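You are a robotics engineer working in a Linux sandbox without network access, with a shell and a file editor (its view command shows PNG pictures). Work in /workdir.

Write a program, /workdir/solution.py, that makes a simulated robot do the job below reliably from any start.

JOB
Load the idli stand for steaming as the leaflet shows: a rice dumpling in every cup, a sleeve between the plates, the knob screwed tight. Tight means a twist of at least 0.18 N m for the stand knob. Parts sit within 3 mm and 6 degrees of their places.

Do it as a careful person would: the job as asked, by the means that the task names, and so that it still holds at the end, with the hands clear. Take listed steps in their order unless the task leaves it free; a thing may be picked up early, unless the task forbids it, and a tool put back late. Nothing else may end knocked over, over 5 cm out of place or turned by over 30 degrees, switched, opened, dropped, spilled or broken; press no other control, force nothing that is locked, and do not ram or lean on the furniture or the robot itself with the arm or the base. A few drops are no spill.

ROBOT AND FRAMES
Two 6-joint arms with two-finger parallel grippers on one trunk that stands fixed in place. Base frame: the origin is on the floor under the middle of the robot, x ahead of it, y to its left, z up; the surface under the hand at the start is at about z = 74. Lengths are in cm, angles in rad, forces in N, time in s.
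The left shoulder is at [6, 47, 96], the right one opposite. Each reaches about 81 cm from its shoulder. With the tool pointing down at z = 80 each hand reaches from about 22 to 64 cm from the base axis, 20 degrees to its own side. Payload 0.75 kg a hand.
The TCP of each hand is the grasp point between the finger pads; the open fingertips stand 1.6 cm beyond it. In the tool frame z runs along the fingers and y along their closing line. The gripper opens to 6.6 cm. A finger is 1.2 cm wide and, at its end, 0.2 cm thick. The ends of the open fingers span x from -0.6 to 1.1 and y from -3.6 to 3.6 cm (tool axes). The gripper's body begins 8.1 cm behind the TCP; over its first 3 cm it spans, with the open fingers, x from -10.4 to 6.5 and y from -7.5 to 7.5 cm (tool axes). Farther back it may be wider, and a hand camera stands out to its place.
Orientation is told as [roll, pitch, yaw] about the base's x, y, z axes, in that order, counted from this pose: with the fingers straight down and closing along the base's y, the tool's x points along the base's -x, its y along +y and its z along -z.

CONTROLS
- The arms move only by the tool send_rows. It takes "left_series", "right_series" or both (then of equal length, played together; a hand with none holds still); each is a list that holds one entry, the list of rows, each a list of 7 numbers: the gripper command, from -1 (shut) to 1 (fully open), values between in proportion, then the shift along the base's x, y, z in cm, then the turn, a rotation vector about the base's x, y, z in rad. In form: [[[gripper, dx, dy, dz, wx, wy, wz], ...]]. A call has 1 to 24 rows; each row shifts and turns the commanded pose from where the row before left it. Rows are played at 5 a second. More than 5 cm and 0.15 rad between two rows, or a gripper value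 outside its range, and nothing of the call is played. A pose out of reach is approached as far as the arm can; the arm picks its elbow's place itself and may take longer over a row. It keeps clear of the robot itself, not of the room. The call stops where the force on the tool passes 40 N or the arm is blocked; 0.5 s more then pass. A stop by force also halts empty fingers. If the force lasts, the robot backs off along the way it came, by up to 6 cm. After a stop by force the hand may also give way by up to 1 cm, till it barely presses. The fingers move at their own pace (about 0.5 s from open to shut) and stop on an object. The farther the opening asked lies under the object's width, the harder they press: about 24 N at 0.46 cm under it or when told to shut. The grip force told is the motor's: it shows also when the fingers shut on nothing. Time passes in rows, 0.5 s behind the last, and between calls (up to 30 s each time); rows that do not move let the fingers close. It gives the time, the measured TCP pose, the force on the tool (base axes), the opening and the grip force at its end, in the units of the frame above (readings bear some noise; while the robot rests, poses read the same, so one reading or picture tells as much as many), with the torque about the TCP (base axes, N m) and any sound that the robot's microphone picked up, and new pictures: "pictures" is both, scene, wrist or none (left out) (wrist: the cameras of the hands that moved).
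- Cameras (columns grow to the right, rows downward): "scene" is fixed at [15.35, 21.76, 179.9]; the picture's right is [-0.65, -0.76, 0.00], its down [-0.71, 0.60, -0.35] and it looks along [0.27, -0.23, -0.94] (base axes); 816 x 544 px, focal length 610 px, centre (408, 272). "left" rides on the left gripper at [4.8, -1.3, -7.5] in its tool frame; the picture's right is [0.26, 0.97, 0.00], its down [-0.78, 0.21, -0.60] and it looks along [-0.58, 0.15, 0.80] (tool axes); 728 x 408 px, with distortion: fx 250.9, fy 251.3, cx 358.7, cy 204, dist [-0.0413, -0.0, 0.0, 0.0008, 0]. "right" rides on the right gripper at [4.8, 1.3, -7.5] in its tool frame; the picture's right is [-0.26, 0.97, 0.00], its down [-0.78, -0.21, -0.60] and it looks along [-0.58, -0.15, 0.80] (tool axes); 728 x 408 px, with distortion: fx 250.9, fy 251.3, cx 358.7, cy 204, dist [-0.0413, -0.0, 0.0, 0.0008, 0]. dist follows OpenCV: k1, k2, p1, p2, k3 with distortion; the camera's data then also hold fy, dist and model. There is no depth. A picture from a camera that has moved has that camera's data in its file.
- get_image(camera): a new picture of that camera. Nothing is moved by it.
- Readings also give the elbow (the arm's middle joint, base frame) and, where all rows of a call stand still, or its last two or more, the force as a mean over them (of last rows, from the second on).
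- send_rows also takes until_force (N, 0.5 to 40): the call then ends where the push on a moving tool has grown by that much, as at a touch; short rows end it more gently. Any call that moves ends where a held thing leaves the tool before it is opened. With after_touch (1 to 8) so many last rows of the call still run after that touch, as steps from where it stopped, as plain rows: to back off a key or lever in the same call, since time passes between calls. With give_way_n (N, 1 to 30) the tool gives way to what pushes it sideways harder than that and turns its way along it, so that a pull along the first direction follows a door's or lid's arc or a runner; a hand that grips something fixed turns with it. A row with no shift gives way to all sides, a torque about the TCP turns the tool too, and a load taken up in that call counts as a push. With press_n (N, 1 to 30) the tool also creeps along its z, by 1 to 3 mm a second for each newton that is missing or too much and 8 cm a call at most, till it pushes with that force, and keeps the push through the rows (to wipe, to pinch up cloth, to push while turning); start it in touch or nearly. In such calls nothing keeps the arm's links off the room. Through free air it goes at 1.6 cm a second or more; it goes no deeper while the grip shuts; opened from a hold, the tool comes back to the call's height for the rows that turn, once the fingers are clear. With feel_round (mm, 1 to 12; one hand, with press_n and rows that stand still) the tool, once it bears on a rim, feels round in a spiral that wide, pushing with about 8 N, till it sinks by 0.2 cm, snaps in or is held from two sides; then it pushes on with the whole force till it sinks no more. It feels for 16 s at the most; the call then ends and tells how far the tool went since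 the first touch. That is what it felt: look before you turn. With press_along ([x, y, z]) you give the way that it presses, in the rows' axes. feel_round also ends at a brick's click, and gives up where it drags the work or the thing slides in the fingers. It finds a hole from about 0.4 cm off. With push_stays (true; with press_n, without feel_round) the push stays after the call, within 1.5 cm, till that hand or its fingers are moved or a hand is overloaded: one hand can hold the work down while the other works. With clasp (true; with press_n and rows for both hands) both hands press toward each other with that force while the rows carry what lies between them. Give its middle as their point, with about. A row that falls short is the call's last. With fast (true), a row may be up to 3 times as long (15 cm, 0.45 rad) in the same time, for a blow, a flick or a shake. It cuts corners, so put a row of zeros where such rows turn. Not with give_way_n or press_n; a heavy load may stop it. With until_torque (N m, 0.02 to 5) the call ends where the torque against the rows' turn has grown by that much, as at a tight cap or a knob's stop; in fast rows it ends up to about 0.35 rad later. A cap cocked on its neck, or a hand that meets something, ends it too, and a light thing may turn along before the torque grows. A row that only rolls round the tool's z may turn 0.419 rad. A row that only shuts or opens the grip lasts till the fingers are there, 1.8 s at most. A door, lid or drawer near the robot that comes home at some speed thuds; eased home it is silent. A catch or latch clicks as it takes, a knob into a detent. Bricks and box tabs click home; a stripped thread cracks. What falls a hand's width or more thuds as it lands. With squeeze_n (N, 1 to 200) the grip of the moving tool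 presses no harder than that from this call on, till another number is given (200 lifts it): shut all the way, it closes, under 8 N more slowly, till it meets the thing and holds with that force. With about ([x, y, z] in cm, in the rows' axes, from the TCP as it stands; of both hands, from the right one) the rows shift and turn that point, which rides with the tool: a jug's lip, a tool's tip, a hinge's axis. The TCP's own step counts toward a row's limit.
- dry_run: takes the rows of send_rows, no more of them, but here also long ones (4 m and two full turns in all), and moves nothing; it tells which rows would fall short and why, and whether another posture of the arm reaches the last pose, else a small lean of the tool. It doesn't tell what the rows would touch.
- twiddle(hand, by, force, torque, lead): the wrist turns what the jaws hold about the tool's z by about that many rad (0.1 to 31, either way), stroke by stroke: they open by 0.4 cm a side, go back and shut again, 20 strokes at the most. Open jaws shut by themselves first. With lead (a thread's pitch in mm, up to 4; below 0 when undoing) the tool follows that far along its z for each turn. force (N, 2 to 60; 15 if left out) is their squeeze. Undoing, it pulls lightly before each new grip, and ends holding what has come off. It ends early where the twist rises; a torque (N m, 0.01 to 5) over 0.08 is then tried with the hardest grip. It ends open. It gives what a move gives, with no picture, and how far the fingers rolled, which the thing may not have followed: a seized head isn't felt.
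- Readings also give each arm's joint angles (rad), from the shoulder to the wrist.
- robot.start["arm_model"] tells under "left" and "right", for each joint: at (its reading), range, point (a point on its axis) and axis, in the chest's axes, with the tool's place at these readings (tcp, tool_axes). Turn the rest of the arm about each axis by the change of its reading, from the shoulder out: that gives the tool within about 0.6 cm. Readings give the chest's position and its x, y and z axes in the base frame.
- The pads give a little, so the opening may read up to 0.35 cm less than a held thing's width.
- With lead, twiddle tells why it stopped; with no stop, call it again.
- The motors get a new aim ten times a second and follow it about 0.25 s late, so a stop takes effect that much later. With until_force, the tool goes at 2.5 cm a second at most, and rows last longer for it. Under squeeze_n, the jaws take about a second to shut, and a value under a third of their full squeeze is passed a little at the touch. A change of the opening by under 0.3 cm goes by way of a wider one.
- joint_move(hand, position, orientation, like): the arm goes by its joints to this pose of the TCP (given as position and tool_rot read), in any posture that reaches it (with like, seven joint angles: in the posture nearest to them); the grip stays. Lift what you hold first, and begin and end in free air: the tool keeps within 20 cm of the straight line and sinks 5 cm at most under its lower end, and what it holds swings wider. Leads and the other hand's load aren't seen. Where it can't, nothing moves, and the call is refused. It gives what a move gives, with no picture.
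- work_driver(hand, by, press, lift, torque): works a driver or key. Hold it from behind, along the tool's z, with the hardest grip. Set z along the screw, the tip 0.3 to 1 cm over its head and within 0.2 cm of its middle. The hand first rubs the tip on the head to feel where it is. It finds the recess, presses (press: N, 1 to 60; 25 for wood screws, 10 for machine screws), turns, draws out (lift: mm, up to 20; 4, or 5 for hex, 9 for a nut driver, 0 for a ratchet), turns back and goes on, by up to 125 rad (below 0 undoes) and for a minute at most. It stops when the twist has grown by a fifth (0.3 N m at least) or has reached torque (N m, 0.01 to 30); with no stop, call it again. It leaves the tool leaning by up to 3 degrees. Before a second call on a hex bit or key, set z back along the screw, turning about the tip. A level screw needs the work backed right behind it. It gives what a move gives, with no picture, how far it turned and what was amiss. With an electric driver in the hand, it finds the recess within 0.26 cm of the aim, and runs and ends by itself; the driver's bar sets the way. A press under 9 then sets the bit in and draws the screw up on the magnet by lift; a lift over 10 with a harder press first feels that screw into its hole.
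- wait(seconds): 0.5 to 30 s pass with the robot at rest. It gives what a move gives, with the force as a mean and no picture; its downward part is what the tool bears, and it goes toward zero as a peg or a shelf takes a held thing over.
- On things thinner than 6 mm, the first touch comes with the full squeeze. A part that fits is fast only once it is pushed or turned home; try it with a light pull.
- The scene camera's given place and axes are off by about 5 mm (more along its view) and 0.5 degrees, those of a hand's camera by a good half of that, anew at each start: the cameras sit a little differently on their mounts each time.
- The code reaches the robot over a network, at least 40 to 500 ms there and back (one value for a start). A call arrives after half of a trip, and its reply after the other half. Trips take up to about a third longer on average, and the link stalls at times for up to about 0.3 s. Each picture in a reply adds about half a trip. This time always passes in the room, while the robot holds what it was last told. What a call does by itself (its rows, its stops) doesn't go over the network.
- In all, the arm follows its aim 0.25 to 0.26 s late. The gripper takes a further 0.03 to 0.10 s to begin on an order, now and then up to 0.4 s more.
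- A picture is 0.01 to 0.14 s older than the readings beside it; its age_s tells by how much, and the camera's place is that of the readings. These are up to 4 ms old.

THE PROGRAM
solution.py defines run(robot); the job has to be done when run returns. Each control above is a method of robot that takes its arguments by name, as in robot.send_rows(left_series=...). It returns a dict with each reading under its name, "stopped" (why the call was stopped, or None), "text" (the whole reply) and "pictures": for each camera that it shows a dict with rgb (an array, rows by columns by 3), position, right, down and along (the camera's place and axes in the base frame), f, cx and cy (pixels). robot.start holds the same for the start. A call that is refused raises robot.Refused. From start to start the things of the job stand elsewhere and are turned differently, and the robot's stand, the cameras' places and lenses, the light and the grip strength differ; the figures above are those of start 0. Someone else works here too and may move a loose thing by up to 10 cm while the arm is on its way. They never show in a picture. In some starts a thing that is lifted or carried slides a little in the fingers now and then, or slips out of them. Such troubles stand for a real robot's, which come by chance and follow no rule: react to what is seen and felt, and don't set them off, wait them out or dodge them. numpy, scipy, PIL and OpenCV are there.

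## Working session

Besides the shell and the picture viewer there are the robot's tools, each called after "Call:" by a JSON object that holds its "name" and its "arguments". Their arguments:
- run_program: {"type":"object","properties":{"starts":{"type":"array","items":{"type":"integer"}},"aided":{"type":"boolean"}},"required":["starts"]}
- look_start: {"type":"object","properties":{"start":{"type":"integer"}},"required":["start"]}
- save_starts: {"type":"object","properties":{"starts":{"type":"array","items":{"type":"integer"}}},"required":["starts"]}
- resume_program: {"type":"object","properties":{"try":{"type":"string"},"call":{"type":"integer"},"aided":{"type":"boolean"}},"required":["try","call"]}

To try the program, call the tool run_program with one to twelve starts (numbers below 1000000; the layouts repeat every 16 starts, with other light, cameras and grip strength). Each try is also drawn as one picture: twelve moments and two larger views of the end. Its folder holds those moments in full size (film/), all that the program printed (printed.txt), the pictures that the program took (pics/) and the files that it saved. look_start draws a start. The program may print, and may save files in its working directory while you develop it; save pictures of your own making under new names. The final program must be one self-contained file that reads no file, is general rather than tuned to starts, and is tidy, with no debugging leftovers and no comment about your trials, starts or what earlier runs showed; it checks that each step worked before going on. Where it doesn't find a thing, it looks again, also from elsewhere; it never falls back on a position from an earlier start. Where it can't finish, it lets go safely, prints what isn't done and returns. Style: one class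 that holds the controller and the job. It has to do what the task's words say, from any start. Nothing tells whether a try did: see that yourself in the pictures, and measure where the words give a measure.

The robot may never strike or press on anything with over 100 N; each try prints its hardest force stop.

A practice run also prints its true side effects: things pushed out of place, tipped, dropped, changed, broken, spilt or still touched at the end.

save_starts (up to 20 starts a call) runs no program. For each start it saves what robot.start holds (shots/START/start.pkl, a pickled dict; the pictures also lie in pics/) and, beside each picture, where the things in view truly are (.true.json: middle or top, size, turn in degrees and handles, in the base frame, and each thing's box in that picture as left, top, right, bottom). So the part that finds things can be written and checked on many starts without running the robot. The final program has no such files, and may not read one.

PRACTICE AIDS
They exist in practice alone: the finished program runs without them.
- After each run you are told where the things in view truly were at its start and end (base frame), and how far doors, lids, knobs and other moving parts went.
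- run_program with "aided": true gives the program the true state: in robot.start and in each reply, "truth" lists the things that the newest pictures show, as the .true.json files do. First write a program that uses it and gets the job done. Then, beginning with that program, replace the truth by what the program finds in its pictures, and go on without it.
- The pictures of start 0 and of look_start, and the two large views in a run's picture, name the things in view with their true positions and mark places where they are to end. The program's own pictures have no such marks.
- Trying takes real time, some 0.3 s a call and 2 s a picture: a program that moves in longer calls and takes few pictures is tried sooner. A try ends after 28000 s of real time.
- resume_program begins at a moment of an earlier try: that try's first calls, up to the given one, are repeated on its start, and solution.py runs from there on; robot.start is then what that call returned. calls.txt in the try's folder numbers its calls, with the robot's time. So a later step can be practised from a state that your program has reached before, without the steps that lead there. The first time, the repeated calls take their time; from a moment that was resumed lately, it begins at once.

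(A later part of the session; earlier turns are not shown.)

Call:
{"name": "run_program", "arguments": {"starts": [32,33,34,35,36,37,38,39,44,45,46,47], "aided": true}}

```text
start 32: the program ran to its end; ended at 1358 s after 765 calls; force stops 0; side effects: none; picture: runs/026_start32/film.png
truly, at the start (base frame, cm): idli stand middle [52.9, 3.6, 82.2], turned 20.0 degrees; idli plate middle [48.5, 42.5, 76.5], turned 90.0 degrees; rice dumpling middle [42.7, -15.4, 76.6], turned 96.0 degrees; rice dumpling middle [43.6, -21.7, 76.6], turned 146.0 degrees; rice dumpling middle [44.0, -28.1, 76.6], turned -164.0 degrees; rice dumpling middle [44.9, -34.5, 76.6], turned -114.0 degrees; spacer sleeve middle [63.8, -14.6, 75.8], turned 96.0 degrees; idli plate middle [48.5, 25.5, 76.5], turned 107.0 degrees; rice dumpling middle [49.1, -15.0, 76.6], turned 116.0 degrees; rice dumpling middle [50.1, -21.4, 76.6], turned 166.0 degrees; rice dumpling middle [50.5, -27.8, 76.6], turned -144.0 degrees; rice dumpling middle [51.4, -34.1, 76.6], turned -94.0 degrees; spacer sleeve middle [64.0, -20.4, 75.8], turned 64.0 degrees; idli plate middle [62.7, 34.0, 76.5], turned 124.0 degrees; rice dumpling middle [55.6, -14.7, 76.6], turned 136.0 degrees; rice dumpling middle [56.6, -21.0, 76.6], turned -174.0 degrees
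truly, at the end (base frame, cm): idli stand middle [31.5, -2.2, 82.2], turned 9.0 degrees; idli plate middle [31.5, -2.2, 77.4], turned 59.0 degrees; rice dumpling middle [27.1, -3.2, 87.7], turned 106.0 degrees; rice dumpling middle [32.5, -6.4, 87.7], turned 115.0 degrees; rice dumpling middle [30.3, 2.3, 87.7], turned 166.0 degrees; rice dumpling middle [35.7, -1.0, 87.7], turned -152.0 degrees; idli plate middle [31.5, -2.1, 82.4], turned 106.0 degrees; rice dumpling middle [29.3, -5.8, 82.7], turned 148.0 degrees; rice dumpling middle [35.4, -4.2, 82.7], turned -63.0 degrees; idli plate middle [31.4, -2.2, 87.4], turned 60.0 degrees; rice dumpling middle [32.5, -6.6, 77.7], turned 158.0 degrees; stand knob middle [31.5, -2.2, 90.6], turned 118.0 degrees; dumpling board middle [54.2, -24.2, 74.4], turned -84.0 degrees; plate board middle [55.5, 34.0, 74.4], turned -90.0 degrees
#160 Trouble: the dumpling is not where it was.
#172 Trouble: the dumpling is not where it was.
#184 Trouble: the dumpling is not where it was.
#196 Trouble: the dumpling is not where it was.
#208 Trouble: the dumpling is not where it was.
#237 Trouble: the dumpling is not where it was.
#249 Trouble: the dumpling is not where it was.
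#385 Trouble: the dumpling is not where it was.
#517 Trouble: the right arm was stopped.
#765 Done: the stand is loaded and its knob is tight.

start 33: the program ran to its end; ended at 1272 s after 680 calls; force stops 0; side effects: none; picture: runs/026_start33/film.png
truly, at the start (base frame, cm): idli stand middle [54.2, 16.5, 82.2], turned -86.0 degrees; idli plate middle [48.5, 52.5, 76.5], turned 90.0 degrees; rice dumpling middle [44.0, -0.5, 76.6], turned 88.0 degrees; rice dumpling middle [44.0, -6.9, 76.6], turned 138.0 degrees; rice dumpling middle [43.4, -13.2, 76.6], turned -172.0 degrees; rice dumpling middle [43.4, -19.6, 76.6], turned -122.0 degrees; spacer sleeve middle [63.1, -3.9, 75.8], turned -91.0 degrees; idli plate middle [48.5, 35.5, 76.5], turned 107.0 degrees; rice dumpling middle [50.4, -1.0, 76.6], turned 108.0 degrees; rice dumpling middle [50.5, -7.4, 76.6], turned 158.0 degrees; rice dumpling middle [49.9, -13.8, 76.6], turned -152.0 degrees; rice dumpling middle [51.3, -21.8, 76.6], turned 31.0 degrees; spacer sleeve middle [64.7, -9.7, 75.8], turned 88.0 degrees; idli plate middle [62.7, 44.0, 76.5], turned 124.0 degrees; rice dumpling middle [56.9, -1.6, 76.6], turned 128.0 degrees; rice dumpling middle [57.0, -8.0, 76.6], turned 178.0 degrees
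truly, at the end (base frame, cm): idli stand middle [30.0, -1.7, 82.2], turned -119.0 degrees; idli plate middle [29.9, -1.7, 87.4], turned 49.0 degrees; rice dumpling middle [29.5, 2.9, 87.7], turned 79.0 degrees; rice dumpling middle [34.3, -1.0, 87.7], turned 76.0 degrees; rice dumpling middle [25.3, -1.9, 87.7], turned -173.0 degrees; rice dumpling middle [30.2, -6.2, 87.7], turned -148.0 degrees; idli plate middle [30.0, -1.7, 77.4], turned 49.0 degrees; rice dumpling middle [33.3, -4.6, 82.7], turned -151.0 degrees; rice dumpling middle [26.9, -5.2, 82.7], turned -142.0 degrees; idli plate middle [29.9, -1.7, 82.4], turned 94.0 degrees; rice dumpling middle [30.3, -6.2, 77.7], turned -125.0 degrees; rice dumpling middle [25.6, -2.0, 77.7], turned -113.0 degrees; stand knob middle [30.0, -1.7, 90.6], turned -94.0 degrees; dumpling board middle [54.1, -10.7, 74.4], turned -92.0 degrees
#246 Trouble: the dumpling is not where it was.
#680 Done: the stand is loaded and its knob is tight.

start 34: the program ran to its end; ended at 2016 s after 1136 calls; force stops 0; side effects: none; picture: runs/026_start34/film.png
truly, at the start (base frame, cm): idli stand middle [54.6, 6.6, 82.2], turned -108.0 degrees; idli plate middle [48.5, 42.5, 76.5], turned 90.0 degrees; rice dumpling middle [43.4, -9.5, 76.6], turned 86.0 degrees; rice dumpling middle [43.3, -15.9, 76.6], turned 136.0 degrees; rice dumpling middle [42.7, -22.3, 76.6], turned -174.0 degrees; rice dumpling middle [42.6, -28.7, 76.6], turned -124.0 degrees; spacer sleeve middle [64.4, -12.2, 75.8], turned 86.0 degrees; idli plate middle [48.5, 25.5, 76.5], turned 107.0 degrees; rice dumpling middle [49.9, -10.2, 76.6], turned 106.0 degrees; rice dumpling middle [49.8, -16.6, 76.6], turned 156.0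 degrees; rice dumpling middle [49.1, -23.0, 76.6], turned -154.0 degrees; rice dumpling middle [49.0, -29.4, 76.6], turned -104.0 degrees; spacer sleeve middle [63.9, -17.8, 75.8], turned 12.0 degrees; idli plate middle [62.7, 34.0, 76.5], turned 124.0 degrees; rice dumpling middle [56.4, -10.9, 76.6], turned 126.0 degrees; rice dumpling middle [56.3, -17.3, 76.6], turned 176.0 degrees
truly, at the end (base frame, cm): idli stand middle [31.4, -0.9, 82.2], turned -126.0 degrees; idli plate middle [31.4, -0.8, 77.4], turned 53.0 degrees; rice dumpling middle [30.8, 3.7, 87.7], turned 8.0 degrees; rice dumpling middle [35.6, 0.0, 87.7], turned 139.0 degrees; rice dumpling middle [26.7, -1.4, 87.7], turned -98.0 degrees; rice dumpling middle [31.9, -5.2, 87.6], turned -13.0 degrees; idli plate middle [31.4, -0.8, 82.4], turned 99.0 degrees; rice dumpling middle [35.1, -3.3, 82.7], turned -82.0 degrees; rice dumpling middle [28.8, -4.4, 82.7], turned -69.0 degrees; idli plate middle [31.3, -0.8, 87.4], turned 54.0 degrees; rice dumpling middle [32.0, -5.1, 77.7], turned -54.0 degrees; stand knob middle [31.4, -0.9, 90.6], turned 74.0 degrees; dumpling board middle [53.4, -20.1, 74.4], turned -94.0 degrees; plate board middle [55.5, 34.0, 74.4], turned -90.0 degrees
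#429 Trouble: the plate is not where it was.
#761 Trouble: the stand is not where it was.
#792 Trouble: the stand is not where it was.
#822 Trouble: the stand is not where it was.
#850 Trouble: the dumpling is out of the hands' reach.
#869 Trouble: the dumpling is out of the hands' reach.
#888 Trouble: the dumpling is out of the hands' reach.
#911 Trouble: the dumpling is not where it was.
#981 Trouble: the dumpling was not gripped well.
#1136 Done: the stand is loaded and its knob is tight.

start 35: the program ran to its end; ended at 1896 s after 1126 calls; force stops 0; side effects: none; picture: runs/026_start35/film.png
truly, at the start (base frame, cm): idli stand middle [54.5, 15.3, 82.2], turned -64.0 degrees; idli plate middle [48.5, 52.5, 76.5], turned 90.0 degrees; rice dumpling middle [44.5, -3.4, 76.6], turned 91.0 degrees; rice dumpling middle [44.9, -9.8, 76.6], turned 141.0 degrees; rice dumpling middle [44.7, -16.2, 76.6], turned -169.0 degrees; rice dumpling middle [45.1, -22.6, 76.6], turned -119.0 degrees; spacer sleeve middle [65.6, -4.4, 75.8], turned 91.0 degrees; idli plate middle [48.5, 35.5, 76.5], turned 107.0 degrees; rice dumpling middle [51.0, -3.5, 76.6], turned 111.0 degrees; rice dumpling middle [51.4, -9.9, 76.6], turned 161.0 degrees; rice dumpling middle [51.2, -16.3, 76.6], turned -149.0 degrees; rice dumpling middle [51.6, -22.7, 76.6], turned -99.0 degrees; spacer sleeve middle [65.7, -11.4, 75.8], turned 91.0 degrees; idli plate middle [62.7, 44.0, 76.5], turned 124.0 degrees; rice dumpling middle [57.5, -3.7, 76.6], turned 131.0 degrees; rice dumpling middle [57.9, -10.1, 76.6], turned -179.0 degrees
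truly, at the end (base frame, cm): idli stand middle [29.9, -3.0, 82.2], turned -76.0 degrees; idli plate middle [29.9, -3.0, 77.4], turned 66.0 degrees; rice dumpling middle [25.8, -4.5, 87.7], turned 22.0 degrees; rice dumpling middle [28.4, 1.2, 87.7], turned 121.0 degrees; rice dumpling middle [31.4, -7.3, 87.7], turned -136.0 degrees; rice dumpling middle [29.7, -21.8, 75.7], turned 169.0 degrees; idli plate middle [29.9, -3.0, 82.4], turned 110.0 degrees; rice dumpling middle [28.1, -7.0, 82.7], turned 136.0 degrees; rice dumpling middle [26.0, -1.2, 82.7], turned 143.0 degrees; idli plate middle [29.9, -3.1, 87.4], turned 66.0 degrees; rice dumpling middle [31.3, -7.1, 77.7], turned -132.0 degrees; rice dumpling middle [25.6, -4.5, 77.7], turned -90.0 degrees; stand knob middle [29.9, -3.0, 90.6], turned -151.0 degrees
#114 Trouble: the dumpling is not where it was.
#643 Trouble: the stand is not where it was.
#672 Trouble: the stand is not where it was.
#697 Trouble: the stand is not where it was.
#728 Trouble: the stand is not where it was.
#758 Trouble: the dumpling is not where it was.
#789 Trouble: the dumpling is not where it was.
#841 Trouble: the dumpling is not where it was.
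#921 Trouble: the dumpling is not where it was.
#982 Trouble: the dumpling is not where it was.
#1018 Trouble: the dumpling is not where it was.
#1054 Trouble: the dumpling is not where it was.
#1120 Trouble: the dumpling is not where it was.
#1126 Not done: dumplings still to be put on: 1.

start 36: the program ran to its end; ended at 2075 s after 992 calls; force stops 0; side effects: none; picture: runs/026_start36/film.png
truly, at the start (base frame, cm): idli stand middle [53.1, 6.3, 82.2], turned -90.0 degrees; idli plate middle [48.5, 42.5, 76.5], turned 90.0 degrees; rice dumpling middle [43.5, -9.5, 76.6], turned 91.0 degrees; rice dumpling middle [43.9, -15.9, 76.6], turned 141.0 degrees; rice dumpling middle [43.7, -22.3, 76.6], turned -169.0 degrees; rice dumpling middle [44.2, -28.7, 76.6], turned -119.0 degrees; spacer sleeve middle [63.9, -8.6, 75.8], turned 133.0 degrees; idli plate middle [48.5, 25.5, 76.5], turned 107.0 degrees; rice dumpling middle [50.0, -9.7, 76.6], turned 111.0 degrees; rice dumpling middle [50.4, -16.1, 76.6], turned 161.0 degrees; rice dumpling middle [50.3, -22.5, 76.6], turned -149.0 degrees; rice dumpling middle [50.7, -28.9, 76.6], turned -99.0 degrees; spacer sleeve middle [64.8, -17.5, 75.8], turned 91.0 degrees; idli plate middle [62.7, 34.0, 76.5], turned 124.0 degrees; rice dumpling middle [56.5, -9.9, 76.6], turned 131.0 degrees; rice dumpling middle [56.9, -16.3, 76.6], turned -179.0 degrees
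truly, at the end (base frame, cm): idli stand middle [30.4, -2.4, 82.2], turned -106.0 degrees; idli plate middle [30.3, -2.4, 77.4], turned 59.0 degrees; rice dumpling middle [31.5, -6.8, 87.7], turned 66.0 degrees; rice dumpling middle [34.8, -1.4, 87.7], turned 158.0 degrees; rice dumpling middle [26.1, -3.5, 87.7], turned -149.0 degrees; rice dumpling middle [29.9, -22.0, 75.7], turned 46.0 degrees; idli plate middle [30.3, -2.4, 82.4], turned 104.0 degrees; rice dumpling middle [28.0, -6.3, 82.7], turned 138.0 degrees; rice dumpling middle [34.2, -4.8, 82.7], turned -17.0 degrees; idli plate middle [30.3, -2.4, 87.4], turned 59.0 degrees; rice dumpling middle [31.6, -6.9, 77.7], turned -159.0 degrees; rice dumpling middle [26.1, -3.6, 77.7], turned -92.0 degrees; stand knob middle [30.4, -2.4, 90.6], turned 123.0 degrees; dumpling board middle [54.3, -19.2, 74.4], turned -89.0 degrees; plate board middle [55.5, 34.0, 74.4], turned -90.0 degrees
#284 Trouble: the dumpling is not where it was.
#391 Trouble: the right arm was stopped.
#644 Trouble: the stand is not where it was.
#682 Trouble: the stand is not where it was.
#715 Trouble: the stand is not where it was.
#755 Trouble: the stand is not where it was.
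#785 Trouble: the stand is not where it was.
#815 Trouble: the stand is not where it was.
#846 Trouble: the stand is not where it was.
#876 Trouble: the stand is not where it was.
#907 Trouble: the stand is not where it was.
#937 Trouble: the stand is not where it was.
#968 Trouble: the right arm was stopped.
#992 Not done: dumplings still to be put on: 1.

start 37: the program ran to its end; ended at 886 s after 529 calls; force stops 0; side effects: none; picture: runs/026_start37/film.png
truly, at the start (base frame, cm): idli stand middle [55.1, 14.2, 82.2], turned -66.0 degrees; idli plate middle [48.5, 52.5, 76.5], turned 90.0 degrees; rice dumpling middle [43.3, -1.4, 76.6], turned 89.0 degrees; rice dumpling middle [43.5, -7.8, 76.6], turned 139.0 degrees; rice dumpling middle [43.1, -14.2, 76.6], turned -171.0 degrees; rice dumpling middle [43.2, -20.6, 76.6], turned -121.0 degrees; spacer sleeve middle [64.3, -3.2, 75.8], turned 89.0 degrees; idli plate middle [48.5, 35.5, 76.5], turned 107.0 degrees; rice dumpling middle [49.8, -1.8, 76.6], turned 109.0 degrees; rice dumpling middle [50.0, -8.2, 76.6], turned 159.0 degrees; rice dumpling middle [49.6, -14.6, 76.6], turned -151.0 degrees; rice dumpling middle [49.7, -21.0, 76.6], turned -101.0 degrees; spacer sleeve middle [64.2, -10.2, 75.8], turned 89.0 degrees; idli plate middle [62.7, 44.0, 76.5], turned 124.0 degrees; rice dumpling middle [56.3, -2.3, 76.6], turned 129.0 degrees; rice dumpling middle [56.5, -8.7, 76.6], turned 179.0 degrees
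truly, at the end (base frame, cm): idli stand middle [30.7, -2.3, 82.2], turned -80.0 degrees; idli plate middle [30.6, -2.3, 77.4], turned 61.0 degrees; rice dumpling middle [43.3, -1.4, 76.6], turned 89.0 degrees; rice dumpling middle [43.5, -7.8, 76.6], turned 139.0 degrees; rice dumpling middle [43.1, -14.2, 76.6], turned -171.0 degrees; rice dumpling middle [43.2, -20.6, 76.6], turned -121.0 degrees; idli plate middle [30.6, -2.3, 82.4], turned 106.0 degrees; rice dumpling middle [26.8, 0.1, 82.7], turned 80.0 degrees; rice dumpling middle [32.8, 1.7, 82.7], turned 169.0 degrees; rice dumpling middle [28.4, -6.3, 82.7], turned -127.0 degrees; rice dumpling middle [34.7, -4.5, 82.7], turned -26.0 degrees; spacer sleeve middle [65.3, -0.4, 75.8], turned 94.0 degrees; idli plate middle [62.7, 44.0, 76.5], turned 124.0 degrees; rice dumpling middle [31.7, -6.7, 77.7], turned -139.0 degrees; rice dumpling middle [26.4, -3.2, 77.7], turned -99.0 degrees; stand knob middle [62.5, -17.8, 76.5], turned 178.0 degrees
#178 Trouble: the dumpling is not where it was.
#190 Trouble: the dumpling is not where it was.
#218 Trouble: the dumpling is not where it was.
#249 Trouble: the dumpling is not where it was.
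#261 Trouble: the dumpling is not where it was.
#418 Trouble: the sleeve is not where it was.
#434 Trouble: the sleeve is out of the hands' reach.
#442 Trouble: the sleeve is out of the hands' reach.
#450 Trouble: the sleeve is out of the hands' reach.
#460 Trouble: the sleeve is out of the hands' reach.
#468 Trouble: the sleeve is out of the hands' reach.
#476 Trouble: the sleeve is out of the hands' reach.
#484 Trouble: the sleeve is out of the hands' reach.
#492 Trouble: the sleeve is out of the hands' reach.
#500 Trouble: the sleeve is out of the hands' reach.
#508 Trouble: the sleeve is out of the hands' reach.
#516 Trouble: the sleeve is out of the hands' reach.
#529 Not done: plates still to be put on: 1; dumplings still to be put on: 4; sleeves still to be put on: 1; knobs still to be put on: 1; the knob is not screwed tight.

start 38: the program ran to its end; ended at 948 s after 538 calls; force stops 27, the hardest at 63 N; side effects: is plate1 is still touched; picture: runs/026_start38/film.png
truly, at the start (base frame, cm): idli stand middle [52.5, 11.4, 82.2], turned -85.0 degrees; idli plate middle [48.5, 47.5, 76.5], turned 90.0 degrees; rice dumpling middle [42.7, -4.7, 76.6], turned -173.0 degrees; rice dumpling middle [44.0, -11.1, 76.6], turned 139.0 degrees; rice dumpling middle [43.5, -17.5, 76.6], turned -171.0 degrees; rice dumpling middle [43.7, -23.9, 76.6], turned -121.0 degrees; spacer sleeve middle [64.9, -6.5, 75.8], turned 89.0 degrees; idli plate middle [48.5, 30.5, 76.5], turned 107.0 degrees; rice dumpling middle [50.3, -5.2, 76.6], turned 109.0 degrees; rice dumpling middle [50.5, -11.6, 76.6], turned 159.0 degrees; rice dumpling middle [50.0, -18.0, 76.6], turned -151.0 degrees; rice dumpling middle [50.2, -24.4, 76.6],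 turned -101.0 degrees; spacer sleeve middle [64.7, -13.5, 75.8], turned 89.0 degrees; idli plate middle [62.7, 39.0, 76.5], turned 124.0 degrees; rice dumpling middle [56.8, -5.6, 76.6], turned 129.0 degrees; rice dumpling middle [57.0, -12.0, 76.6], turned 179.0 degrees
truly, at the end (base frame, cm): idli stand middle [29.6, -23.5, 82.2], turned -105.0 degrees; idli plate middle [29.7, -23.5, 77.4], turned 60.0 degrees; rice dumpling middle [42.7, -4.7, 76.6], turned -173.0 degrees; rice dumpling middle [44.0, -11.1, 76.6], turned 139.0 degrees; rice dumpling middle [43.5, -17.5, 76.6], turned -171.0 degrees; rice dumpling middle [43.7, -23.9, 76.6], turned -121.0 degrees; spacer sleeve middle [64.9, -6.5, 75.8], turned 89.0 degrees; idli plate middle [29.7, -23.5, 82.4], turned 29.0 degrees; rice dumpling middle [30.9, -19.2, 82.7], turned 5.0 degrees; rice dumpling middle [33.9, -24.6, 82.6], turned 95.0 degrees; rice dumpling middle [25.4, -22.2, 82.8], turned 161.0 degrees; rice dumpling middle [28.5, -27.8, 82.7], turned -99.0 degrees; idli plate middle [62.7, 39.0, 76.5], turned 124.0 degrees; rice dumpling middle [28.6, -19.2, 77.7], turned 53.0 degrees; rice dumpling middle [25.3, -24.5, 77.7], turned -41.0 degrees; stand knob middle [62.7, -20.6, 76.5], turned -150.0 degrees
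#105 Trouble: the dumpling is not where it was.
#124 Trouble: the dumpling is not where it was.
#320 Trouble: the dumpling is not where it was.
#386 Trouble: the right arm was stopped.
#392 Trouble: the right arm was stopped.
#398 Trouble: the right arm was stopped.
#404 Trouble: the right arm was stopped.
#410 Trouble: the right arm was stopped.
#416 Trouble: the right arm was stopped.
#422 Trouble: the right arm was stopped.
#428 Trouble: the right arm was stopped.
#434 Trouble: the right arm was stopped.
#440 Trouble: the right arm was stopped.
#446 Trouble: the right arm was stopped.
#452 Trouble: the right arm was stopped.
#458 Trouble: the right arm was stopped.
#464 Trouble: the right arm was stopped.
#470 Trouble: the right arm was stopped.
#476 Trouble: the right arm was stopped.
#482 Trouble: the right arm was stopped.
#488 Trouble: the right arm was stopped.
#494 Trouble: the right arm was stopped.
#500 Trouble: the right arm was stopped.
#506 Trouble: the right arm was stopped.
#512 Trouble: the right arm was stopped.
#518 Trouble: the right arm was stopped.
#524 Trouble: the right arm was stopped.
#530 Trouble: the right arm was stopped.
#534 Trouble: the right arm was stopped.
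#538 Trouble: the right arm was stopped.
#538 Not done: plates still to be put on: 1; dumplings still to be put on: 4; sleeves still to be put on: 1; knobs still to be put on: 1; the knob is not screwed tight.

start 39: the program ran to its end; ended at 1135 s after 708 calls; force stops 0; side effects: none; picture: runs/026_start39/film.png
truly, at the start (base frame, cm): idli stand middle [60.0, 5.9, 82.2], turned -106.0 degrees; idli plate middle [48.5, 42.5, 76.5], turned 90.0 degrees; rice dumpling middle [43.5, -10.3, 76.6], turned 94.0 degrees; rice dumpling middle [44.2, -16.7, 76.6], turned 144.0 degrees; rice dumpling middle [44.3, -23.1, 76.6], turned -166.0 degrees; rice dumpling middle [45.1, -29.4, 76.6], turned -116.0 degrees; spacer sleeve middle [64.6, -10.3, 75.8], turned 94.0 degrees; idli plate middle [48.5, 25.5, 76.5], turned 107.0 degrees; rice dumpling middle [50.0, -10.2, 76.6], turned 114.0 degrees; rice dumpling middle [50.7, -16.5, 76.6], turned 164.0 degrees; rice dumpling middle [50.9, -22.9, 76.6], turned -146.0 degrees; rice dumpling middle [51.6, -29.3, 76.6], turned -96.0 degrees; spacer sleeve middle [63.4, -17.7, 75.8], turned -82.0 degrees; idli plate middle [62.7, 34.0, 76.5], turned 124.0 degrees; rice dumpling middle [56.5, -10.0, 76.6], turned 134.0 degrees; rice dumpling middle [57.2, -16.4, 76.6], turned -176.0 degrees
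truly, at the end (base frame, cm): idli stand middle [31.3, -1.9, 82.2], turned -135.0 degrees; idli plate middle [31.3, -1.9, 77.4], turned 59.0 degrees; rice dumpling middle [35.6, -0.7, 87.7], turned 60.0 degrees; rice dumpling middle [30.1, 2.6, 87.7], turned 168.0 degrees; rice dumpling middle [28.9, -5.7, 82.7], turned 162.0 degrees; rice dumpling middle [35.2, -4.0, 82.7], turned 39.0 degrees; idli plate middle [31.3, -1.8, 82.4], turned 105.0 degrees; rice dumpling middle [32.5, -6.1, 77.7], turned -119.0 degrees; rice dumpling middle [27.0, -2.9, 87.7], turned -148.0 degrees; idli plate middle [31.2, -1.9, 87.4], turned 59.0 degrees; rice dumpling middle [32.3, -6.4, 87.8], turned 110.0 degrees; stand knob middle [31.3, -1.9, 90.6], turned 101.0 degrees; dumpling board middle [54.7, -19.5, 74.4], turned -86.0 degrees; plate board middle [55.5, 34.0, 74.4], turned -90.0 degrees
#154 Trouble: the stand is not where it was.
#179 Trouble: the stand is not where it was.
#214 Trouble: the dumpling is not where it was.
#226 Trouble: the dumpling is not where it was.
#487 Trouble: the right arm was stopped.
#708 Done: the stand is loaded and its knob is tight.

start 44: the program ran to its end; ended at 1331 s after 797 calls; force stops 0; side effects: none; picture: runs/026_start44/film.png
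truly, at the start (base frame, cm): idli stand middle [53.8, 3.8, 82.2], turned 87.0 degrees; idli plate middle [48.5, 42.5, 76.5], turned 90.0 degrees; rice dumpling middle [44.4, -9.9, 76.6], turned 89.0 degrees; rice dumpling middle [44.6, -16.3, 76.6], turned 139.0 degrees; rice dumpling middle [44.2, -22.6, 76.6], turned -171.0 degrees; rice dumpling middle [44.4, -29.1, 76.6], turned -121.0 degrees; spacer sleeve middle [65.4, -11.6, 75.8], turned 89.0 degrees; idli plate middle [48.5, 25.5, 76.5], turned 107.0 degrees; rice dumpling middle [50.9, -10.2, 76.6], turned 109.0 degrees; rice dumpling middle [51.1, -16.7, 76.6], turned 159.0 degrees; rice dumpling middle [50.7, -23.0, 76.6], turned -151.0 degrees; rice dumpling middle [50.9, -29.5, 76.6], turned -101.0 degrees; spacer sleeve middle [65.3, -18.6, 75.8], turned 89.0 degrees; idli plate middle [62.7, 34.0, 76.5], turned 124.0 degrees; rice dumpling middle [57.3, -10.6, 76.6], turned 129.0 degrees; rice dumpling middle [57.6, -17.1, 76.6], turned 179.0 degrees
truly, at the end (base frame, cm): idli stand middle [30.9, -1.9, 82.2], turned 85.0 degrees; idli plate middle [30.9, -2.0, 77.4], turned 59.0 degrees; rice dumpling middle [32.1, -6.1, 87.7], turned 65.0 degrees; rice dumpling middle [35.4, -0.7, 87.7], turned 156.0 degrees; rice dumpling middle [26.6, -2.9, 87.7], turned -151.0 degrees; rice dumpling middle [29.8, 2.5, 87.7], turned -79.0 degrees; idli plate middle [30.8, -2.0, 82.4], turned 104.0 degrees; rice dumpling middle [34.8, -4.1, 82.7], turned -131.0 degrees; rice dumpling middle [28.6, -5.6, 82.7], turned -120.0 degrees; idli plate middle [30.9, -1.9, 87.4], turned 59.0 degrees; rice dumpling middle [32.0, -6.2, 77.7], turned -163.0 degrees; stand knob middle [30.9, -1.9, 90.6], turned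 -108.0 degrees; dumpling board middle [54.8, -19.9, 74.4], turned -91.0 degrees; plate board middle [55.5, 34.0, 74.4], turned -90.0 degrees
#37 Trouble: the stand slipped out of the fingers.
#169 Trouble: the dumpling is not where it was.
#181 Trouble: the dumpling is not where it was.
#193 Trouble: the dumpling is not where it was.
#289 Trouble: the stand is not where it was.
#626 Trouble: the right arm was stopped.
#797 Done: the stand is loaded and its knob is tight.

start 45: the program ran to its end; ended at 1983 s after 1144 calls; force stops 0; side effects: none; picture: runs/026_start45/film.png
truly, at the start (base frame, cm): idli stand middle [55.8, 5.5, 82.2], turned -87.0 degrees; idli plate middle [47.9, 40.7, 76.5], turned 92.0 degrees; rice dumpling middle [44.5, -12.1, 76.6], turned 89.0 degrees; rice dumpling middle [44.6, -18.5, 76.6], turned 139.0 degrees; rice dumpling middle [44.2, -24.9, 76.6], turned -171.0 degrees; rice dumpling middle [44.3, -31.3, 76.6], turned -121.0 degrees; spacer sleeve middle [67.1, -12.4, 75.8], turned 157.0 degrees; idli plate middle [48.6, 23.7, 76.5], turned 109.0 degrees; rice dumpling middle [51.0, -12.5, 76.6], turned 109.0 degrees; rice dumpling middle [51.1, -18.9, 76.6], turned 159.0 degrees; rice dumpling middle [50.6, -25.3, 76.6], turned -151.0 degrees; rice dumpling middle [50.8, -31.7, 76.6], turned -101.0 degrees; spacer sleeve middle [65.2, -19.5, 75.8], turned -81.0 degrees; idli plate middle [62.4, 32.8, 76.5], turned 126.0 degrees; rice dumpling middle [57.4, -13.0, 76.6], turned 129.0 degrees; rice dumpling middle [57.6, -19.4, 76.6], turned 179.0 degrees
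truly, at the end (base frame, cm): idli stand middle [31.7, -1.4, 82.2], turned -100.0 degrees; idli plate middle [31.6, -1.4, 77.4], turned 60.0 degrees; rice dumpling middle [32.9, -5.6, 87.8], turned 26.0 degrees; rice dumpling middle [30.3, 3.0, 87.7], turned 169.0 degrees; rice dumpling middle [27.3, -2.5, 87.7], turned -73.0 degrees; rice dumpling middle [30.8, -21.9, 75.7], turned -118.0 degrees; spacer sleeve middle [31.7, -1.4, 84.9], turned -146.0 degrees; idli plate middle [31.6, -1.3, 82.4], turned 105.0 degrees; rice dumpling middle [35.4, -3.4, 82.7], turned -174.0 degrees; rice dumpling middle [33.9, 2.7, 82.7], turned 180.0 degrees; rice dumpling middle [29.4, -5.1, 82.7], turned -117.0 degrees; rice dumpling middle [27.8, 1.0, 82.7], turned -44.0 degrees; idli plate middle [31.6, -1.3, 87.4], turned 61.0 degrees; rice dumpling middle [36.0, -0.2, 77.7], turned -118.0 degrees; rice dumpling middle [32.8, -5.7, 77.7], turned -98.0 degrees; rice dumpling middle [27.1, -2.5, 77.7], turned -34.0 degrees
#270 Trouble: the dumpling is not where it was.
#404 Trouble: the right arm was stopped.
#701 Trouble: the stand is not where it was.
#731 Trouble: the dumpling is not where it was.
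#743 Trouble: the dumpling is not where it was.
#777 Trouble: the stand is not where it was.
#803 Trouble: the stand is not where it was.
#822 Trouble: the dumpling is not where it was.
#842 Trouble: the dumpling is not where it was.
#894 Trouble: the dumpling is not where it was.
#969 Trouble: the dumpling is not where it was.
#1040 Trouble: the dumpling is out of the hands' reach.
#1083 Trouble: the dumpling is not where it was.
#1138 Trouble: the dumpling is out of the hands' reach.
#1144 Not done: dumplings still to be put on: 1; a dumpling lies off the middle of its cup.

start 46: the program ran to its end; ended at 1077 s after 670 calls; force stops 0; side effects: none; picture: runs/026_start46/film.png
truly, at the start (base frame, cm): idli stand middle [54.0, 12.0, 82.2], turned 19.0 degrees; idli plate middle [48.5, 52.5, 76.5], turned 90.0 degrees; rice dumpling middle [44.0, -3.7, 76.6], turned 90.0 degrees; rice dumpling middle [44.3, -10.1, 76.6], turned 140.0 degrees; rice dumpling middle [44.0, -16.5, 76.6], turned -170.0 degrees; rice dumpling middle [44.4, -22.9, 76.6], turned -120.0 degrees; spacer sleeve middle [65.1, -5.0, 75.8], turned 90.0 degrees; idli plate middle [48.5, 35.5, 76.5], turned 107.0 degrees; rice dumpling middle [50.5, -4.0, 76.6], turned 110.0 degrees; rice dumpling middle [50.8, -10.4, 76.6], turned 160.0 degrees; rice dumpling middle [50.5, -16.8, 76.6], turned -150.0 degrees; rice dumpling middle [50.9, -23.2, 76.6], turned -100.0 degrees; spacer sleeve middle [65.1, -12.0, 75.8], turned 90.0 degrees; idli plate middle [62.7, 44.0, 76.5], turned 124.0 degrees; rice dumpling middle [57.0, -4.2, 76.6], turned 130.0 degrees; rice dumpling middle [57.3, -10.6, 76.6], turned -180.0 degrees
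truly, at the end (base frame, cm): idli stand middle [31.0, -4.5, 82.2], turned -18.0 degrees; idli plate middle [30.9, -4.5, 77.4], turned 40.0 degrees; rice dumpling middle [30.6, -8.9, 87.7], turned 12.0 degrees; rice dumpling middle [26.7, -4.0, 87.7], turned 79.0 degrees; rice dumpling middle [31.4, 0.1, 87.7], turned 149.0 degrees; rice dumpling middle [35.4, -4.7, 87.7], turned -175.0 degrees; idli plate middle [31.0, -4.5, 82.4], turned 85.0 degrees; rice dumpling middle [33.9, -7.9, 82.7], turned 152.0 degrees; rice dumpling middle [27.4, -7.4, 82.7], turned -144.0 degrees; idli plate middle [31.0, -4.4, 87.4], turned 40.0 degrees; rice dumpling middle [30.6, -8.9, 77.7], turned -124.0 degrees; stand knob middle [31.0, -4.5, 90.6], turned -113.0 degrees; dumpling board middle [54.6, -13.6, 74.4], turned -90.0 degrees
#421 Trouble: the right arm was stopped.
#670 Done: the stand is loaded and its knob is tight.

start 47: the program ran to its end; ended at 2103 s after 1242 calls; force stops 1, the hardest at 94 N; side effects: none; picture: runs/026_start47/film.png
truly, at the start (base frame, cm): idli stand middle [55.5, 6.8, 82.2], turned -84.0 degrees; idli plate middle [48.5, 42.5, 76.5], turned 90.0 degrees; rice dumpling middle [43.8, -11.6, 76.6], turned 93.0 degrees; rice dumpling middle [44.5, -18.0, 76.6], turned 143.0 degrees; rice dumpling middle [44.6, -24.4, 76.6], turned -167.0 degrees; rice dumpling middle [45.3, -30.8, 76.6], turned -117.0 degrees; spacer sleeve middle [65.0, -11.8, 75.8], turned 93.0 degrees; idli plate middle [48.5, 25.5, 76.5], turned 107.0 degrees; rice dumpling middle [50.3, -11.6, 76.6], turned 113.0 degrees; rice dumpling middle [51.0, -17.9, 76.6], turned 163.0 degrees; rice dumpling middle [51.1, -24.3, 76.6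], turned -147.0 degrees; rice dumpling middle [51.8, -30.7, 76.6], turned -97.0 degrees; spacer sleeve middle [65.4, -18.8, 75.8], turned 93.0 degrees; idli plate middle [62.7, 34.0, 76.5], turned 124.0 degrees; rice dumpling middle [57.7, -9.8, 76.6], turned -36.0 degrees; rice dumpling middle [57.5, -17.8, 76.6], turned -177.0 degrees
truly, at the end (base frame, cm): idli stand middle [30.4, -22.7, 82.2], turned -124.0 degrees; idli plate middle [30.4, -22.7, 77.4], turned 38.0 degrees; rice dumpling middle [26.1, -21.8, 87.7], turned 47.0 degrees; rice dumpling middle [29.7, -26.8, 87.7], turned 150.0 degrees; rice dumpling middle [30.9, -18.3, 87.7], turned 155.0 degrees; rice dumpling middle [34.7, -22.9, 87.6], turned -165.0 degrees; idli plate middle [30.4, -22.7, 82.4], turned 83.0 degrees; rice dumpling middle [27.8, -19.0, 82.7], turned 123.0 degrees; rice dumpling middle [33.2, -25.9, 82.7], turned -91.0 degrees; rice dumpling middle [33.8, -19.9, 82.7], turned -105.0 degrees; idli plate middle [30.4, -22.7, 87.4], turned 38.0 degrees; rice dumpling middle [26.1, -22.3, 77.7], turned -80.0 degrees; rice dumpling middle [34.9, -23.3, 77.7], turned -178.0 degrees; rice dumpling middle [30.9, -18.4, 77.7], turned 174.0 degrees; stand knob middle [30.5, -22.7, 90.6], turned 71.0 degrees; dumpling board middle [55.0, -20.9, 74.4], turned -87.0 degrees
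#152 Trouble: the dumpling was not gripped well.
#172 Trouble: the right arm was stopped.
#203 Trouble: the dumpling is not where it was.
#237 Trouble: the right arm was stopped.
#257 Trouble: the dumpling is not where it was.
#272 Trouble: the dumpling is not where it was.
#460 Trouble: the right arm was stopped.
#659 Trouble: the right arm was stopped.
#874 Trouble: a knob is not seen in its place.
#1001 Trouble: the right arm was stopped.
#1007 Trouble: the right arm was stopped.
#1021 Trouble: the stand is not where it was.
#1033 Trouble: the stand is not where it was.
#1045 Trouble: the stand is not where it was.
#1057 Trouble: the stand is not where it was.
#1069 Trouble: the stand is not where it was.
#1081 Trouble: the stand is not where it was.
#1093 Trouble: the stand is not where it was.
#1105 Trouble: the stand is not where it was.
#1117 Trouble: the stand is not where it was.
#1129 Trouble: the stand is not where it was.
#1141 Trouble: the stand is not where it was.
#1153 Trouble: the stand is not where it was.
#1165 Trouble: the stand is not where it was.
#1177 Trouble: the stand is not where it was.
#1189 Trouble: the stand is not where it was.
#1201 Trouble: the stand is not where it was.
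#1213 Trouble: the stand is not where it was.
#1225 Trouble: the stand is not where it was.
#1237 Trouble: the stand is not where it was.
#1242 Not done: knobs still to be put on: 1; the knob is not screwed tight.
```

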